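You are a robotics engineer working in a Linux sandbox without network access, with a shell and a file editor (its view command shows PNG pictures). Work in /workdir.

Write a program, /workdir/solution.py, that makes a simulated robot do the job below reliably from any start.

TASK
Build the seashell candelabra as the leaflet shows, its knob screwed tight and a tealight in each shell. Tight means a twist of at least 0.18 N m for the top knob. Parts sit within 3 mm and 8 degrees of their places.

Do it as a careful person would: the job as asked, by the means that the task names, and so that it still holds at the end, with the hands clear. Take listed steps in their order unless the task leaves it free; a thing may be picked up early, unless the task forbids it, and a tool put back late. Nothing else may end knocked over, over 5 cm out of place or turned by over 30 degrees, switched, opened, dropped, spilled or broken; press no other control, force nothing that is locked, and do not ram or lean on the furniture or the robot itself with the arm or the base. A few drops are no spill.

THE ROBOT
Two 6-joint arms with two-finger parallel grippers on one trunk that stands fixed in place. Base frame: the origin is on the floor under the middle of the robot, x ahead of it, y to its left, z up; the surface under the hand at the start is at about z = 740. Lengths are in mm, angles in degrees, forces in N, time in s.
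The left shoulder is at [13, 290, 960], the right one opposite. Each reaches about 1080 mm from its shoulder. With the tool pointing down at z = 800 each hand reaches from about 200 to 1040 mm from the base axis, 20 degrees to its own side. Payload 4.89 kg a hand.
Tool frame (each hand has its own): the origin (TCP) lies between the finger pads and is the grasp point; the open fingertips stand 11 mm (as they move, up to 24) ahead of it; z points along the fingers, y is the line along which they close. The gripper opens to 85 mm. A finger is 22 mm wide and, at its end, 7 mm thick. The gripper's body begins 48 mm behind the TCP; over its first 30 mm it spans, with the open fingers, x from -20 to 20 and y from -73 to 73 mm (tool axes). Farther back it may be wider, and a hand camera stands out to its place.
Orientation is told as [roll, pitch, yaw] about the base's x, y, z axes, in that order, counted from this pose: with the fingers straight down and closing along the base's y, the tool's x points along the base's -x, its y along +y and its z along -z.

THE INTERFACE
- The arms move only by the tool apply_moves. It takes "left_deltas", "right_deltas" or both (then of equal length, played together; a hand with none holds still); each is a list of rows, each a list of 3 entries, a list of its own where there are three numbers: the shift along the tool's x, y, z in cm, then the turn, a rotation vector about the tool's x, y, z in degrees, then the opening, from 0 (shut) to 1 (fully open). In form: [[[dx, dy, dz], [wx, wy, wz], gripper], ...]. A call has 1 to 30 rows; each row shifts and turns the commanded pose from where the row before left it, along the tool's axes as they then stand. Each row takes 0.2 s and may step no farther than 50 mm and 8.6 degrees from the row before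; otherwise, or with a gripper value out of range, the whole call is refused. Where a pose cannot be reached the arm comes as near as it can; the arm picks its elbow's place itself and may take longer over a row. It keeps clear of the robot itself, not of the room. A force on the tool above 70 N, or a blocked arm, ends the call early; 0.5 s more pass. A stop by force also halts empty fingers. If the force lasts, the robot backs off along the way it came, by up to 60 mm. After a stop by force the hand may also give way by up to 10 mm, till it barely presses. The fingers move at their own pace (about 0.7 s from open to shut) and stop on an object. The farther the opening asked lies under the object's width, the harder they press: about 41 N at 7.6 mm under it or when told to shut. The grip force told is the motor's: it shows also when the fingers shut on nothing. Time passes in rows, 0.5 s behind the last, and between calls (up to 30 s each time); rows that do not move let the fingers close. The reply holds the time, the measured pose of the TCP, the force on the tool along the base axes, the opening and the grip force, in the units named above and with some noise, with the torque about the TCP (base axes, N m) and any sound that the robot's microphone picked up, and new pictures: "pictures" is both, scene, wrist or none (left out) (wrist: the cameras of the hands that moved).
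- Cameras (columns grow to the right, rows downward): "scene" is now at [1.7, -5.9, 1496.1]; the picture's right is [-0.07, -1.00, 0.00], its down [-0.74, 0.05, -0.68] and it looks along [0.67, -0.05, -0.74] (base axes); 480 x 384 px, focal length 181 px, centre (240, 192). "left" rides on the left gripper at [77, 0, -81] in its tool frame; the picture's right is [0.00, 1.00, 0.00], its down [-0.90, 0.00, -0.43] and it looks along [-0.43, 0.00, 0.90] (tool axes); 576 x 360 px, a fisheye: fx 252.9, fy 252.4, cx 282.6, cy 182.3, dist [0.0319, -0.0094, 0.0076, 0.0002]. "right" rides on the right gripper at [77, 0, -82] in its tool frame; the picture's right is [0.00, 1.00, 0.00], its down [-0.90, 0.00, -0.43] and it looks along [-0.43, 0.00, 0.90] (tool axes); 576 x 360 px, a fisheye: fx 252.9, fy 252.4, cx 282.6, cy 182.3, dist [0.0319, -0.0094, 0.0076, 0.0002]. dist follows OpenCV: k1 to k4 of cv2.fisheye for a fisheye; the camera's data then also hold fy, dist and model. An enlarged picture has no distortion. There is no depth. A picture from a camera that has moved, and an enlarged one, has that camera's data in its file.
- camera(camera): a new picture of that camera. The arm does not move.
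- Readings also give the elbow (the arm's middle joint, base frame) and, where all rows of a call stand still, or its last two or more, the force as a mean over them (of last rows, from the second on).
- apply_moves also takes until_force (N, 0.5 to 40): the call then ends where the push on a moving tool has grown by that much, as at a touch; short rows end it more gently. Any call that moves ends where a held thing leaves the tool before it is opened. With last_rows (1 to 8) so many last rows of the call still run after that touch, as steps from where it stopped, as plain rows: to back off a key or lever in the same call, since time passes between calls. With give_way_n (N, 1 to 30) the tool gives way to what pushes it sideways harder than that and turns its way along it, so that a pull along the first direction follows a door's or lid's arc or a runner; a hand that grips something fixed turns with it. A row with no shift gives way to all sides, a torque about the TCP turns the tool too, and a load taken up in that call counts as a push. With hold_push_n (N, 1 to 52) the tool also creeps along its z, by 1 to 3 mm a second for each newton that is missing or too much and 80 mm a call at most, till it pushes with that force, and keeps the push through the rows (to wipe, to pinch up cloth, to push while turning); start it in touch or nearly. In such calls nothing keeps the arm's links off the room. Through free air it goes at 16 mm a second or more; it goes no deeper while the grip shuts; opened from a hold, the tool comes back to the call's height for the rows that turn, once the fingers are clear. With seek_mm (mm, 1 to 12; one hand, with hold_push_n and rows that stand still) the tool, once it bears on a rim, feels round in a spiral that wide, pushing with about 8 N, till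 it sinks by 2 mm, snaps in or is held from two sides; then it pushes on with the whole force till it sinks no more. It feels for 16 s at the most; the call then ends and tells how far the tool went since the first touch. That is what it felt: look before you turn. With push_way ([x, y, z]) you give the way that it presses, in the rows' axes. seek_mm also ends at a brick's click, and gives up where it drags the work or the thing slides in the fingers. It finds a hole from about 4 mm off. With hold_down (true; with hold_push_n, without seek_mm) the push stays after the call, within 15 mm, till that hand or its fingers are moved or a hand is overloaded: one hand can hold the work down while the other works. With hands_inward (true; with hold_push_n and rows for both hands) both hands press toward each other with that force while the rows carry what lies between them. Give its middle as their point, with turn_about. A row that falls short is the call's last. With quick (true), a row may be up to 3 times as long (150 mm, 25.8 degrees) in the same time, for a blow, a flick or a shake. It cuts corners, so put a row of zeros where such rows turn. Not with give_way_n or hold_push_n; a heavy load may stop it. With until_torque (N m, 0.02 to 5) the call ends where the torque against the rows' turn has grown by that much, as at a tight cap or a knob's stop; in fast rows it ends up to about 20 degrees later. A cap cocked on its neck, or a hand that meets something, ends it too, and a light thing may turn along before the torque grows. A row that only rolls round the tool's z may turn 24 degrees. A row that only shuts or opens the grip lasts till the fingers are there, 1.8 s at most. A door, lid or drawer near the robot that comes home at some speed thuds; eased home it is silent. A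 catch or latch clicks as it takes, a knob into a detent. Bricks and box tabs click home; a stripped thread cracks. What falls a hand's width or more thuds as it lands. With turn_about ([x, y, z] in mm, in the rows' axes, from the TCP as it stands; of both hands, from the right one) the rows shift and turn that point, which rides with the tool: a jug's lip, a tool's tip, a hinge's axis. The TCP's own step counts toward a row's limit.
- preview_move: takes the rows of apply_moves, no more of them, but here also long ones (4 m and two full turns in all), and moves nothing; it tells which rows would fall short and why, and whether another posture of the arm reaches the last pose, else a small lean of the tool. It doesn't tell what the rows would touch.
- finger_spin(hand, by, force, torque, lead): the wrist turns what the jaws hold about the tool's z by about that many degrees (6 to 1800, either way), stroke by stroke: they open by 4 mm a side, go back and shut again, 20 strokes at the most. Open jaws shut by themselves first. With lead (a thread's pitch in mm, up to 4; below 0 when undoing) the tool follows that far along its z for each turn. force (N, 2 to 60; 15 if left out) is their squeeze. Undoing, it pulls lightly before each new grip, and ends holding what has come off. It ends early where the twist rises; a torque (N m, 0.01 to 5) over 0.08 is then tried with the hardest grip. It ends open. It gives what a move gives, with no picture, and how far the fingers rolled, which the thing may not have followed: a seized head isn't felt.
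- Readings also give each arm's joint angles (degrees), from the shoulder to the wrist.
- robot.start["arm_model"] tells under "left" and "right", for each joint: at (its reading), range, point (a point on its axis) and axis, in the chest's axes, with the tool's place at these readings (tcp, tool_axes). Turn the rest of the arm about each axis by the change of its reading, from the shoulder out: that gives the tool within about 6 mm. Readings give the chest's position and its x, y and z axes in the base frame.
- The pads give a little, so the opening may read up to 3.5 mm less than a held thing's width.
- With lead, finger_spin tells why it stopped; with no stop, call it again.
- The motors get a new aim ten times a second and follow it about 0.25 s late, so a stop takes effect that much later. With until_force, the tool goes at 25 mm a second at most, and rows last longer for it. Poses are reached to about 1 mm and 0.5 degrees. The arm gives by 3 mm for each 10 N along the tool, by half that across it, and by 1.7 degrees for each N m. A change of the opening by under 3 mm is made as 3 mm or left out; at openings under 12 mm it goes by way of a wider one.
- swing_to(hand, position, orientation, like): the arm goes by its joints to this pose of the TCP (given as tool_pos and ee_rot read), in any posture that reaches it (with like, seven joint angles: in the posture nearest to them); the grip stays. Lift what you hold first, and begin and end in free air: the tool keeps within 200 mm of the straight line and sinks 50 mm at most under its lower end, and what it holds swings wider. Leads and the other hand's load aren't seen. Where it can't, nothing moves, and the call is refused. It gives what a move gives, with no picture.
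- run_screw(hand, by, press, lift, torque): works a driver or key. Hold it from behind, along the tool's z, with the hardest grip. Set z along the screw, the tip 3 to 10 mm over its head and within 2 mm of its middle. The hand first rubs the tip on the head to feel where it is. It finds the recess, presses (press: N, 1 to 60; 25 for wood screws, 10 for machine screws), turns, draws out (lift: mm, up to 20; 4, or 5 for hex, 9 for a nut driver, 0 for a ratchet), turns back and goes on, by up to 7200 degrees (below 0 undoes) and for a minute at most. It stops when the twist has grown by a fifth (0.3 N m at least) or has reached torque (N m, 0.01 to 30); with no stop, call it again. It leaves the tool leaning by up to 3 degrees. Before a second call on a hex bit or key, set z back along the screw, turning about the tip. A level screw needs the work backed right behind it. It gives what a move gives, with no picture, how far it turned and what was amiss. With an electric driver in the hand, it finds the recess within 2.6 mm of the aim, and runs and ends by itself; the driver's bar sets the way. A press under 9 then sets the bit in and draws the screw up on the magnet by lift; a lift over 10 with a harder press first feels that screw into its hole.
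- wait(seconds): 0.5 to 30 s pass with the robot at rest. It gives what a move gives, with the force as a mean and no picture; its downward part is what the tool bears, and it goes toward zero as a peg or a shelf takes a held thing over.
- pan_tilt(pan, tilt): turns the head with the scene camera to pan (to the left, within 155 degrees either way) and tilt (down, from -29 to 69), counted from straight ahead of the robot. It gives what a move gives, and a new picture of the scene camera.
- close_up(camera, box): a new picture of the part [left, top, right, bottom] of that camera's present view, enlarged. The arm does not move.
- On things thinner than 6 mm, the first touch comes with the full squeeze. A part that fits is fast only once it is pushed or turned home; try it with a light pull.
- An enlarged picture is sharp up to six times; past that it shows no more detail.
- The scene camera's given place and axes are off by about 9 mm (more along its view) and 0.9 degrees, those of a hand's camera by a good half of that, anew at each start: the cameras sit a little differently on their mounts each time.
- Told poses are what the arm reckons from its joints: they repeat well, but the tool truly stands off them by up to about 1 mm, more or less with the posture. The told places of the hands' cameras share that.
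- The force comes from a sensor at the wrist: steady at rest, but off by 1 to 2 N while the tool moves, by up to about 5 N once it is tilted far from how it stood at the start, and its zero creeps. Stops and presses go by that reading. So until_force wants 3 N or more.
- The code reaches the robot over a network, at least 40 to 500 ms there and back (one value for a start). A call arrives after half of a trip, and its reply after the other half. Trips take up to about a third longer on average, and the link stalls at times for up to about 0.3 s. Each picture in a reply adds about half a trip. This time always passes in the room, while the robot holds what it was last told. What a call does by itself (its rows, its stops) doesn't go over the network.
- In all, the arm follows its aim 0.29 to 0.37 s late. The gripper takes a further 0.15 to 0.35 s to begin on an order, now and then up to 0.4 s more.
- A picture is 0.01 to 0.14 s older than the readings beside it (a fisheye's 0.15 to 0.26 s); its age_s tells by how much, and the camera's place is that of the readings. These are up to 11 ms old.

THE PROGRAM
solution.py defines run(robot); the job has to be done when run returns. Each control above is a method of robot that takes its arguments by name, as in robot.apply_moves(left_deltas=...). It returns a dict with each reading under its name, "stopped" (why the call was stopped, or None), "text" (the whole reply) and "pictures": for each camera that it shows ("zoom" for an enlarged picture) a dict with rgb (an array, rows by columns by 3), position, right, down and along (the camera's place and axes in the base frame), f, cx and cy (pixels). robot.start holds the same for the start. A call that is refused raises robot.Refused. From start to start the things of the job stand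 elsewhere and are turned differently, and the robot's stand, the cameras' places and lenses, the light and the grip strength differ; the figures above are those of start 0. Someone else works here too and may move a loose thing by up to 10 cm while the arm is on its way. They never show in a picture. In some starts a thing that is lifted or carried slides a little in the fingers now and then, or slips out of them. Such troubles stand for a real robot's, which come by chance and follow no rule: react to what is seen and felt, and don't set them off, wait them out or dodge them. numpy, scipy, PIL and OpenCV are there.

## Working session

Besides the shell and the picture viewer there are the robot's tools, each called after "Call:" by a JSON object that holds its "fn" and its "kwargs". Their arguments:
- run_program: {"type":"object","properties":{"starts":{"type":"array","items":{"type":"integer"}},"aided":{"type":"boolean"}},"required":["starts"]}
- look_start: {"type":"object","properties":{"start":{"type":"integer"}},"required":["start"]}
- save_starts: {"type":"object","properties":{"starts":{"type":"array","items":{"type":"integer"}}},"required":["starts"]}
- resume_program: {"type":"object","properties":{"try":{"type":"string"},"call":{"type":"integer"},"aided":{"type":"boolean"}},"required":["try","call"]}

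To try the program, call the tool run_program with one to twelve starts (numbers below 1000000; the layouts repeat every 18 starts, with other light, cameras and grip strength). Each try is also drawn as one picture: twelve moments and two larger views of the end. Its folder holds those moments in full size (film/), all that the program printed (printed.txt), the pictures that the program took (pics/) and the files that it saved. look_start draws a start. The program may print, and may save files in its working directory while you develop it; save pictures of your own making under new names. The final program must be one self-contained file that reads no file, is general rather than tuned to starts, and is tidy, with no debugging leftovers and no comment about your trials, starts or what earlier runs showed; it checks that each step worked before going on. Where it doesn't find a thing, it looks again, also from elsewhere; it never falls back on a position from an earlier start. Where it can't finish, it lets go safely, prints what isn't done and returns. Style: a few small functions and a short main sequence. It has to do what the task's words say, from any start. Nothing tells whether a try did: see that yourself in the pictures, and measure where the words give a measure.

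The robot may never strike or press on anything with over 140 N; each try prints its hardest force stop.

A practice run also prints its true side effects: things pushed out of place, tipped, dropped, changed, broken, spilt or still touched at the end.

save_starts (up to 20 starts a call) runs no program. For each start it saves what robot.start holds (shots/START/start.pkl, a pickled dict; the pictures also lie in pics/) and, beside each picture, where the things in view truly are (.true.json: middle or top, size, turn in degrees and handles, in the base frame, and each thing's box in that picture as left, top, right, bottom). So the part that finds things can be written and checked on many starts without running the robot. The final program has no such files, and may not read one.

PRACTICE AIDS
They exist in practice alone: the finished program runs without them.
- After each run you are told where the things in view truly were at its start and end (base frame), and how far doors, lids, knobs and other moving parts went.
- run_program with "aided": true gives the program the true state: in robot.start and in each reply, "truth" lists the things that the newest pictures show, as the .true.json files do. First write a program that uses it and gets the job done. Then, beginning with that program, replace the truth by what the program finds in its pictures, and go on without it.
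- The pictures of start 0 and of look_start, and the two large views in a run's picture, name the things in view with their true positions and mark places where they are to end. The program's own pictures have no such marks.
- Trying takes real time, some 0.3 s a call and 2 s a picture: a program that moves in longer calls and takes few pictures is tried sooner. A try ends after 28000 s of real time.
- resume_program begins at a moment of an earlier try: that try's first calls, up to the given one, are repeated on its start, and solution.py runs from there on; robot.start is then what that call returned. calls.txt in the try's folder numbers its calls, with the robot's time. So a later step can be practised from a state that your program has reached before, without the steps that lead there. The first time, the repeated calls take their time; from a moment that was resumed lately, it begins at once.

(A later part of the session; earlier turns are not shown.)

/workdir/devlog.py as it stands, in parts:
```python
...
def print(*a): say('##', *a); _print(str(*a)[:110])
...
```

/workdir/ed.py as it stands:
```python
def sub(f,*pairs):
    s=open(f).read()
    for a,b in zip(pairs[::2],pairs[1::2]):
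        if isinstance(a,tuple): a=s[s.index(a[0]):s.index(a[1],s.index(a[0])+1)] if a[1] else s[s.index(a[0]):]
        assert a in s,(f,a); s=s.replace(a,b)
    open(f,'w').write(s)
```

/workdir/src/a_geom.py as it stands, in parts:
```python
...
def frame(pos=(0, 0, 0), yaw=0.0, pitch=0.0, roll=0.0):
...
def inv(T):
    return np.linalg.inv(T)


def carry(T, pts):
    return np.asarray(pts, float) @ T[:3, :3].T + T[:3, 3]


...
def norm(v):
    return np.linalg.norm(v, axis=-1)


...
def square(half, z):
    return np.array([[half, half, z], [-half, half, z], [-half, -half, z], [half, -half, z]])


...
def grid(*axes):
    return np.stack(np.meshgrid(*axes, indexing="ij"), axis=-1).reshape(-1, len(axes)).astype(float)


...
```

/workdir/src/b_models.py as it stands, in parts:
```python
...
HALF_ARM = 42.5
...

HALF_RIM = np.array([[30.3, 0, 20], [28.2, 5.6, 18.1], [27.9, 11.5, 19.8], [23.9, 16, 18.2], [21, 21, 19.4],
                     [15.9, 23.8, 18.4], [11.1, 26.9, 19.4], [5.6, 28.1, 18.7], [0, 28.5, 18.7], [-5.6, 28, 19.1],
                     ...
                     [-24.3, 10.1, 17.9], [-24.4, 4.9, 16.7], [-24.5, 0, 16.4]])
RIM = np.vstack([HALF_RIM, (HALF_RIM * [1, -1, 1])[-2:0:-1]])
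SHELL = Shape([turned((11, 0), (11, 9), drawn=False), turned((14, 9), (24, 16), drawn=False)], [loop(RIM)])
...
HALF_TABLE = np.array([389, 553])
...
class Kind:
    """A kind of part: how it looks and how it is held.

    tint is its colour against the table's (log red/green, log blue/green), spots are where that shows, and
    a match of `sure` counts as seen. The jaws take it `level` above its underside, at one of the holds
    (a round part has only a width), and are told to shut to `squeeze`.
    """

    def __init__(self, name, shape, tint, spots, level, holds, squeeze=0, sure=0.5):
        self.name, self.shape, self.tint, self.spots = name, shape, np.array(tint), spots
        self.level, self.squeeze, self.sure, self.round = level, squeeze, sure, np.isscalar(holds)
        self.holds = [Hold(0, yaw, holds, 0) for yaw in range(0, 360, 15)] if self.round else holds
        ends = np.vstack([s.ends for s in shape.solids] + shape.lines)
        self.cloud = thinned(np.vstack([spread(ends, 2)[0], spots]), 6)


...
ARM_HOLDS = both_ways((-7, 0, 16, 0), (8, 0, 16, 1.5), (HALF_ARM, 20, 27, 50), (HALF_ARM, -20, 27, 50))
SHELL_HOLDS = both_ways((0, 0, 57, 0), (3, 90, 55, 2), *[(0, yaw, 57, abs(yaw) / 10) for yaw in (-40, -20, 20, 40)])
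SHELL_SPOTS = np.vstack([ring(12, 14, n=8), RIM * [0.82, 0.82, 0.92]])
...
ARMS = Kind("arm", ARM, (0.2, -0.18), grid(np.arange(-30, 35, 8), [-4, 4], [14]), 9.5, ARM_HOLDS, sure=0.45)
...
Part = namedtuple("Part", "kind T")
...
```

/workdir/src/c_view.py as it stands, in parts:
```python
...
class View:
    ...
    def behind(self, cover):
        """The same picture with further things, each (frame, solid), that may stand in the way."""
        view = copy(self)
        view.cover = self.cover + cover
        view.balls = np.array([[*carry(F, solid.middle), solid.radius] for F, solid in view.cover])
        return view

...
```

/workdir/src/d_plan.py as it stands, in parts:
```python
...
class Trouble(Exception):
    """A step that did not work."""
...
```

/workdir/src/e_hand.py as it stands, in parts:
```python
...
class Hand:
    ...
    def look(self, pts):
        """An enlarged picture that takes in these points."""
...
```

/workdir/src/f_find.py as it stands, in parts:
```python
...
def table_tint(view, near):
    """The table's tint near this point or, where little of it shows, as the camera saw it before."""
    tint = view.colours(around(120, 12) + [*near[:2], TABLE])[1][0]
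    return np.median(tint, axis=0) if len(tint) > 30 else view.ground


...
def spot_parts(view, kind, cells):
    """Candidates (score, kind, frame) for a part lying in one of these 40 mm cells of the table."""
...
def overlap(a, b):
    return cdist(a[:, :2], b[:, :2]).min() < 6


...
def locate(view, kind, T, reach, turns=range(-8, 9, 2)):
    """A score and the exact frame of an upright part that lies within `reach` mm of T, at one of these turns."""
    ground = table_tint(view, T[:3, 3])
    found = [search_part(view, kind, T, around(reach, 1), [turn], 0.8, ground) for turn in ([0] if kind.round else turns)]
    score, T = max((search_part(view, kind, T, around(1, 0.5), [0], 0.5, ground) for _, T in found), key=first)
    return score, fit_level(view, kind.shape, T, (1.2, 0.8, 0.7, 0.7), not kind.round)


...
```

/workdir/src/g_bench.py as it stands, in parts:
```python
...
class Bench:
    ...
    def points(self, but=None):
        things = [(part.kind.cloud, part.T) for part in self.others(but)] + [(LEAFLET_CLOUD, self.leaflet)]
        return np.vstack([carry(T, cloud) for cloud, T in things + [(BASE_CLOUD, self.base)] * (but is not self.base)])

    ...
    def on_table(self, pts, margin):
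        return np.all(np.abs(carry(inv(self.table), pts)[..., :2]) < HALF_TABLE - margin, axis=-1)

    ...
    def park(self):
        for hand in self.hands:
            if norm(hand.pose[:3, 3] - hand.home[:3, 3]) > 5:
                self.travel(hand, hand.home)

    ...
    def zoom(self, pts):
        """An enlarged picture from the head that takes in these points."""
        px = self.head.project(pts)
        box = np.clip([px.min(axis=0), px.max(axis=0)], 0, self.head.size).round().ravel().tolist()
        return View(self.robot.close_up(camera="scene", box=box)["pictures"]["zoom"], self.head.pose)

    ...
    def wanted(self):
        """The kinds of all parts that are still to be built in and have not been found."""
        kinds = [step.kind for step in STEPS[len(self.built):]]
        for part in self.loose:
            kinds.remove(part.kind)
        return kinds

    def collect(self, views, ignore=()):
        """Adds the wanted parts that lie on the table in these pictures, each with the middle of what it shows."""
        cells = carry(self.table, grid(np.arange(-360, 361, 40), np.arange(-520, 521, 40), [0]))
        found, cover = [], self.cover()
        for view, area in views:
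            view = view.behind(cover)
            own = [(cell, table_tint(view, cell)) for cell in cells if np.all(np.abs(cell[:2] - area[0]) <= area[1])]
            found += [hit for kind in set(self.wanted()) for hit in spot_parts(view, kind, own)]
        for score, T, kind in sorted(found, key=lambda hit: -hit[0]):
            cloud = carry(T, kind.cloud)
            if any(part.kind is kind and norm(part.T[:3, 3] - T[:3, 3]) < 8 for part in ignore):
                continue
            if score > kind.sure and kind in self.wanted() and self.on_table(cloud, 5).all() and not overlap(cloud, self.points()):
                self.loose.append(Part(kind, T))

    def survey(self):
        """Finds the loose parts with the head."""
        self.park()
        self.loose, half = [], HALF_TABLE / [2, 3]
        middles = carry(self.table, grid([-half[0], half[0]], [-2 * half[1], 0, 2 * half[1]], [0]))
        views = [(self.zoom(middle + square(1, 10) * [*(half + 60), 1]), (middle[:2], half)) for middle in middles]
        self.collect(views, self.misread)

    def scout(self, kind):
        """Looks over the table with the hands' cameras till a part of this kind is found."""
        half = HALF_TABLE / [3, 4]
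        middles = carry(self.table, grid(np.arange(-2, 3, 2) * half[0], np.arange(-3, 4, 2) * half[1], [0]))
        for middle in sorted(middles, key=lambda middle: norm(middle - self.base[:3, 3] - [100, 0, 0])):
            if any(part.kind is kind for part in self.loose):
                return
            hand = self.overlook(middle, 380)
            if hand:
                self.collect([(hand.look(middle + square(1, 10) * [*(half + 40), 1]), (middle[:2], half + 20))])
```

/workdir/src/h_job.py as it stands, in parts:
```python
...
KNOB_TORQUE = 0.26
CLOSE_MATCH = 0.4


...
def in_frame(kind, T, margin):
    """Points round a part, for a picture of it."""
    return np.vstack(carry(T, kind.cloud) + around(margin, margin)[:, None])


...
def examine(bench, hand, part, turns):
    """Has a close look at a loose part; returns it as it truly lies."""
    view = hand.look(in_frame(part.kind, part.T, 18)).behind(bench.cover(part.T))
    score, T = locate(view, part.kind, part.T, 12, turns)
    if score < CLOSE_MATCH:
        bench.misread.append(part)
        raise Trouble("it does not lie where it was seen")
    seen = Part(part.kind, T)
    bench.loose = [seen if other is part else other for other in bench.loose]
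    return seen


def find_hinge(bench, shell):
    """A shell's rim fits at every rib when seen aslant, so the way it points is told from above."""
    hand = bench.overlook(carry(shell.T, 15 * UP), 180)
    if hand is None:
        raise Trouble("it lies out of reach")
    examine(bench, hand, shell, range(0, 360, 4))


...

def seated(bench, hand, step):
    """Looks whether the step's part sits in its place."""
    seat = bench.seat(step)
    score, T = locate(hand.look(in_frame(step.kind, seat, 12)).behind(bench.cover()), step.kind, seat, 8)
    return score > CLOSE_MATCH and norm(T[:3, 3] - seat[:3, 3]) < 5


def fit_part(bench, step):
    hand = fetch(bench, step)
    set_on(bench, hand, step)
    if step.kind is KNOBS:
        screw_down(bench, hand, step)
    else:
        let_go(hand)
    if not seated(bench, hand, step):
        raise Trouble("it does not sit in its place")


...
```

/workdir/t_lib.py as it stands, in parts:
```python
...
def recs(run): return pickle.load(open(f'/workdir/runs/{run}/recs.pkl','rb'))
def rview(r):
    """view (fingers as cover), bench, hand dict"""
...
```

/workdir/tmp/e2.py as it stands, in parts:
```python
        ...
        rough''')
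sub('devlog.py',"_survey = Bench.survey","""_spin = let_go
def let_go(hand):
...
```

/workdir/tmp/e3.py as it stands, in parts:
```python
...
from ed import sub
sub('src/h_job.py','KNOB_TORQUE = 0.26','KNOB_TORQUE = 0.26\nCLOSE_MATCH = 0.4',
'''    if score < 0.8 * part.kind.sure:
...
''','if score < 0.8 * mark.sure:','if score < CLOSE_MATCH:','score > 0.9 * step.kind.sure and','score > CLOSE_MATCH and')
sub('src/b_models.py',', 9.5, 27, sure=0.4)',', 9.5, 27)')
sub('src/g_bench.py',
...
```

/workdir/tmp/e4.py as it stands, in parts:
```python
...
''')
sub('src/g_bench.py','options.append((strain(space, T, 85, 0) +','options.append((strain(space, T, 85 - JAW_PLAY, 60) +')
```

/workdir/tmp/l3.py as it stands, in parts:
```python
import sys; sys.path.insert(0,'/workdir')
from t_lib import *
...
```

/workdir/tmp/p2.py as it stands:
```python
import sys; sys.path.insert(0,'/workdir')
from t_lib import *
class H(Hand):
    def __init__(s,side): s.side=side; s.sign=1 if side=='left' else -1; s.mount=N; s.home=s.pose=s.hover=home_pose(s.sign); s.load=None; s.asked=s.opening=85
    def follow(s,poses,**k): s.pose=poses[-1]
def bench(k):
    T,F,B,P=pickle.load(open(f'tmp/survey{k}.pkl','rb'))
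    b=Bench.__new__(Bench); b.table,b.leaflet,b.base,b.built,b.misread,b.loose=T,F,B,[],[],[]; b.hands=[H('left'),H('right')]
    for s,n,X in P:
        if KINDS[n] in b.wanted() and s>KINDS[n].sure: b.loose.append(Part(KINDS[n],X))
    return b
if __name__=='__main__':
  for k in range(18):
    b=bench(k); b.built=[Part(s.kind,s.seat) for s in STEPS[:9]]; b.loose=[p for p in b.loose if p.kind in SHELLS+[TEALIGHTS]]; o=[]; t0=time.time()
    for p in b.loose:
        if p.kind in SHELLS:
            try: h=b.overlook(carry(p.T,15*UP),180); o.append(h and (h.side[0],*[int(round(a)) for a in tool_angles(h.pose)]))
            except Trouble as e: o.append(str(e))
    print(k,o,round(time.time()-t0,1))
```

```bash
cd /workdir && cat > tmp/e1.py <<'E'
import sys; sys.path.insert(0,'/workdir')
from ed import sub
sub('src/b_models.py',
 ('HALF_RIM = ','RIM = np.vstack'),
'''HALF_RIM = np.array([[29.6, 0, 20], [27.5, 5.6, 18.1], [27.2, 11.4, 19.8], [23.2, 15.9, 18.2], [20.4, 20.9, 19.4],
                     [15.3, 23.6, 18.4], [10.5, 26.7, 19.4], [5.1, 27.9, 18.7], [-0.5, 28.3, 18.7], [-6.1, 27.8, 19.1],
                     [-11.1, 25.7, 18.6], [-16.1, 23.3, 19], [-20.1, 19.6, 18.8], [-24.5, 13.9, 19],
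                     [-24.6, 10, 17.9], [-24.7, 4.9, 16.7], [-24.8, 0, 16.4]])
''',
 '(3, 90, 55, 2)','(2.5, 90, 55, 2)')
sub('src/g_bench.py',
 ('    def collect(self','    def survey'),
'''    def candidates(self, views):
        """Wanted parts (score, frame, kind) that may lie in these pictures, each with the area that it shows."""
        cells = carry(self.table, grid(np.arange(-360, 361, 40), np.arange(-520, 521, 40), [0]))
        found, cover = [], self.cover()
        for view, middle, half in views:
            view = view.behind(cover)
            own = [(cell, table_tint(view, cell)) for cell in cells if np.all(np.abs(cell - middle)[:2] <= half)]
            found += [hit for kind in set(self.wanted()) for hit in spot_parts(view, kind, own)]
        return [Part(kind, T) for score, T, kind in sorted(found, key=lambda hit: -hit[0]) if score > kind.sure]

    def admit(self, parts):
        """Takes these parts as lying on the table, as far as they are wanted and have room there."""
        for part in parts:
            cloud = carry(part.T, part.kind.cloud)
            if part.kind in self.wanted() and self.on_table(cloud, 5).all() and not overlap(cloud, self.points()):
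                self.loose.append(part)

''',
 ('    def survey','    def scout'),
'''    def survey(self):
        """Finds the loose parts with the head; those that it no longer sees may be hidden where they lay."""
        self.park()
        known, self.loose, half = self.loose, [], HALF_TABLE / [2, 3]
        middles = carry(self.table, grid([-half[0], half[0]], [-2 * half[1], 0, 2 * half[1]], [0]))
        views = [(self.zoom(middle + square(1, 10) * [*(half + 60), 1]), middle, half) for middle in middles]
        self.admit(part for part in self.candidates(views) + known
                   if not any(kind is part.kind and norm((T - part.T)[:3, 3]) < 8 for kind, T in self.misread))

''',
 '''                self.collect([(hand.look(middle + square(1, 10) * [*(half + 40), 1]), (middle[:2], half + 20))])''',
 '''                view = hand.look(middle + square(1, 10) * [*(half + 40), 1])
                self.admit(self.candidates([(view, middle, half + 20)]))''')
sub('src/h_job.py',
 'CLOSE_MATCH = 0.4\n','',
 'if score < CLOSE_MATCH:\n        bench.misread','if score < part.kind.fair:\n        bench.misread',
 '''    if hand is None:
        raise Trouble("it lies out of reach")''','''    if hand is None:
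        bench.misread.append(shell)
        raise Trouble("it lies out of reach")''',
 'if score < CLOSE_MATCH:\n        raise Trouble(f"the {kind','if score < kind.fair:\n        raise Trouble(f"the {kind',
 ('def seated(bench','def fit_part'),
'''def seated(bench, hand, step):
    """Looks whether the step's part sits in its place; arms sag until the knob clamps them."""
    seat, hub = bench.seat(step), frame([-HALF_ARM, 0, 7])
    view = hand.look(in_frame(step.kind, seat, 12)).behind(bench.cover())
    for sag in (0, 4, 8) if step.kind is ARMS else (0,):
        expected = seat @ hub @ frame(pitch=sag) @ inv(hub)
        score, T = locate(view, step.kind, expected, 8)
        if score > step.kind.fair and norm(T[:3, 3] - expected[:3, 3]) < 5:
            return True
    return False


''')
sub('src/b_models.py',
 '''    a match of `sure` counts as seen. The jaws''','''    a match of `sure` counts as seen, one of `fair` where it is expected. The jaws''',
 '''        self.level, self.squeeze, self.sure, self.round = level, squeeze, sure, np.isscalar(holds)
''','''        self.level, self.squeeze, self.round = level, squeeze, np.isscalar(holds)
        self.sure, self.fair = sure, 0.8 * sure
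''')
sub('devlog.py','2.8 if','2.3 if')
E
python3 tmp/e1.py && cat > tmp/q3.py <<'E'
import sys; sys.path.insert(0,'/workdir')
from t_lib import *
for d in sorted(glob.glob('runs/018_start*')):
    R=recs(d[5:])
    for i,r in enumerate(R):
        if r.get('kind')=='arm' and r.get('reach')==8 and len(r['built']) in (5,7):
            v,b,h=rview(r); v=v.behind(b.cover()); seat=r['T']; hub=frame([-HALF_ARM,0,7]); o=[]
            for sag in (0,4,8):
                e=seat@hub@frame(pitch=sag)@inv(hub); s,T=locate(v,ARMS,e,8); o.append(f'{s:.2f} {norm(T[:3,3]-e[:3,3]):.1f}')
            print(d[5:],len(r['built']),o)
E
python3 tmp/q3.py; cat tmp/l3.py; python3 tmp/l3.py shell 2>&1 | tail -12
```

```text
018_start0 5 ['0.60 2.5', '0.68 0.5', '0.55 4.2']
018_start0 7 ['0.54 1.4', '0.58 1.3', '0.58 0.5']
018_start10 5 ['0.64 0.5', '0.69 0.3', '0.55 5.0']
018_start10 7 ['0.50 7.1', '0.55 3.0', '0.76 1.1']
018_start10 7 ['0.49 2.0', '0.60 0.6', '0.68 1.1']
018_start11 5 ['0.72 1.4', '0.77 1.4', '0.71 2.9']
018_start11 7 ['0.53 6.9', '0.60 2.4', '0.76 1.2']
018_start11 7 ['0.52 4.7', '0.66 0.3', '0.75 1.7']
018_start12 5 ['0.57 0.9', '0.64 0.8', '0.52 6.1']
018_start12 7 ['0.47 1.6', '0.54 6.7', '0.70 1.7']
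018_start13 5 ['0.56 6.7', '0.64 2.8', '0.52 2.7']
018_start13 5 ['0.53 0.8', '0.60 1.0', '0.47 6.0']
018_start13 7 ['0.52 0.8', '0.61 3.4', '0.78 0.9']
018_start14 5 ['0.54 1.1', '0.60 1.1', '0.48 2.0']
018_start14 7 ['0.41 1.3', '0.54 5.6', '0.75 1.3']
018_start3 5 ['0.48 0.8', '0.61 0.9', '0.46 8.1']
018_start3 7 ['0.51 1.3', '0.58 4.9', '0.77 1.4']
018_start5 5 ['0.58 2.7', '0.65 0.8', '0.52 8.1']
018_start5 7 ['0.53 4.5', '0.62 2.7', '0.71 0.8']
018_start6 5 ['0.60 0.3', '0.67 0.2', '0.53 8.0']
018_start6 7 ['0.43 2.0', '0.58 5.5', '0.78 1.8']
018_start7 5 ['0.54 0.1', '0.58 0.1', '0.52 1.0']
018_start7 7 ['0.45 0.9', '0.56 1.2', '0.70 1.3']
018_start8 5 ['0.60 0.3', '0.68 0.3', '0.56 5.3']
018_start8 7 ['0.51 1.0', '0.59 3.1', '0.77 1.2']
018_start9 5 ['0.56 0.5', '0.58 0.3', '0.50 8.1']
018_start9 7 ['0.55 1.5', '0.62 0.8', '0.68 0.7']
import sys; sys.path.insert(0,'/workdir')
from t_lib import *
np.set_printoptions(precision=1,suppress=True,linewidth=200)
def terr(r,name,T):
    ts=[t for t in r['truth'] if name.split()[-1] in t['name']]
    if not ts: return np.full(3,np.nan),0
    c=carry(T,[2.8 if 'shell' in name else 0,0,0]); t=min(ts,key=lambda t:norm(np.array([*t['centre'][:2],t['foot_top_z'][0]])-c))
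    e=c-[*t['centre'][:2],t['foot_top_z'][0]]
    return (e if norm(e)<30 else e*np.nan),t['tilt']
def loads(want,runs):
    for run in runs:
        for i,r in enumerate(recs(run)):
            if r['tag']=='load':
                v,b,h=rview(r)
                if any(w in h['load'].kind.name for w in want): yield f'{run[1:3]}.{run[9:]}:{i}',r,v.behind(b.cover()),h['load']
if __name__=='__main__':
  for want in sys.argv[1].split(','):
    for n,r,v,L in loads([want],sys.argv[2:] or [f'017_start{k}' for k in (1,2,3,4)]):
        locate_load(v,L); a,b,T=DEV['load']; D=T@inv(L.T); R=v.tool[:3,:3]; yaw,tilt=tool_angles(v.tool); H=frame(yaw=yaw)[:3,:3]
        print(n,L.kind.name[:4],round(tilt),f'{a:.2f}>{b:.2f}','d',H.T@R@(T[:3,3]-L.T[:3,3]),f'pitch {np.degrees(np.arctan2(D[0,2],D[0,0])):.1f}','err0',H.T@terr(r,L.kind.name,v.tool@L.T)[0],'err1',H.T@terr(r,L.kind.name,v.tool@T)[0],terr(r,L.kind.name,v.tool@T)[1])
17.1:55 whit 0 0.71>0.69 d [ 0.5  0.  -0.2] pitch -0.9 err0 [-0.7 -0.1  0.1] err1 [-0.2 -0.1 -0.1] 1
17.2:39 purp 0 0.68>0.67 d [-0.  -0.  -0.2] pitch -0.9 err0 [-0.3 -0.2  0.4] err1 [-0.3 -0.2  0.2] 0
17.2:43 oran 0 0.75>0.76 d [ 0.6  0.  -0.4] pitch -1.0 err0 [-0.3 -0.6 -0.1] err1 [ 0.4 -0.6 -0.6] 0
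17.2:47 pink 0 0.69>0.73 d [ 0.8 -0.   0.3] pitch 0.1 err0 [-0.   0.   0.4] err1 [0.7 0.  0.7] 0
17.2:51 whit 0 0.74>0.72 d [ 0.2 -0.   0. ] pitch -1.1 err0 [ 0.1 -0.4 -0.1] err1 [ 0.4 -0.4 -0.1] 0
17.3:49 purp 0 0.75>0.77 d [ 0.3 -0.  -0.4] pitch -1.0 err0 [ 0.3 -0.3  0.7] err1 [ 0.6 -0.3  0.2] 1
17.3:55 oran 0 0.77>0.76 d [-0.4 -0.   0.2] pitch -0.3 err0 [0.  0.1 0.1] err1 [-0.3  0.1  0.2] 0
17.3:60 pink 20 0.67>0.69 d [ 1.9  0.  -0.5] pitch -0.4 err0 [ 0.1  0.7 -0.3] err1 [ 2.   0.7 -0.8] 0
17.4:39 purp 30 0.53>0.56 d [ 1.1 -0.   0.1] pitch 0.6 err0 [-3.1 -0.7  2. ] err1 [-2.  -0.7  2.1] 4
17.4:43 oran 0 0.74>0.71 d [-0.1 -0.   0.1] pitch -1.0 err0 [0.5 0.9 0.3] err1 [0.4 0.9 0.4] 0
17.4:48 pink 0 0.74>0.76 d [ 0.7 -0.  -0.3] pitch -0.3 err0 [-0.3  0.4  0.2] err1 [ 0.4  0.4 -0.1] 0
17.4:52 whit 0 0.79>0.81 d [ 0.7 -0.   0.3] pitch -0.1 err0 [ 0.4  1.3 -0.2] err1 [1.1 1.3 0.1] 0
```

```bash
cd /workdir && sed -i 's/for sag in (0, 4, 8) if/for sag in (3, 8) if/' src/h_job.py && sed -i 's/2.8 if/2.3 if/' tmp/l3.py && grep -n "collect\|CLOSE_MATCH" -r src tmp/s4.py tmp/p2.py tmp/p3.py devlog.py; python3 build.py dev
```

```text
src/a_geom.py:1:from collections import namedtuple
1387 lines
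```

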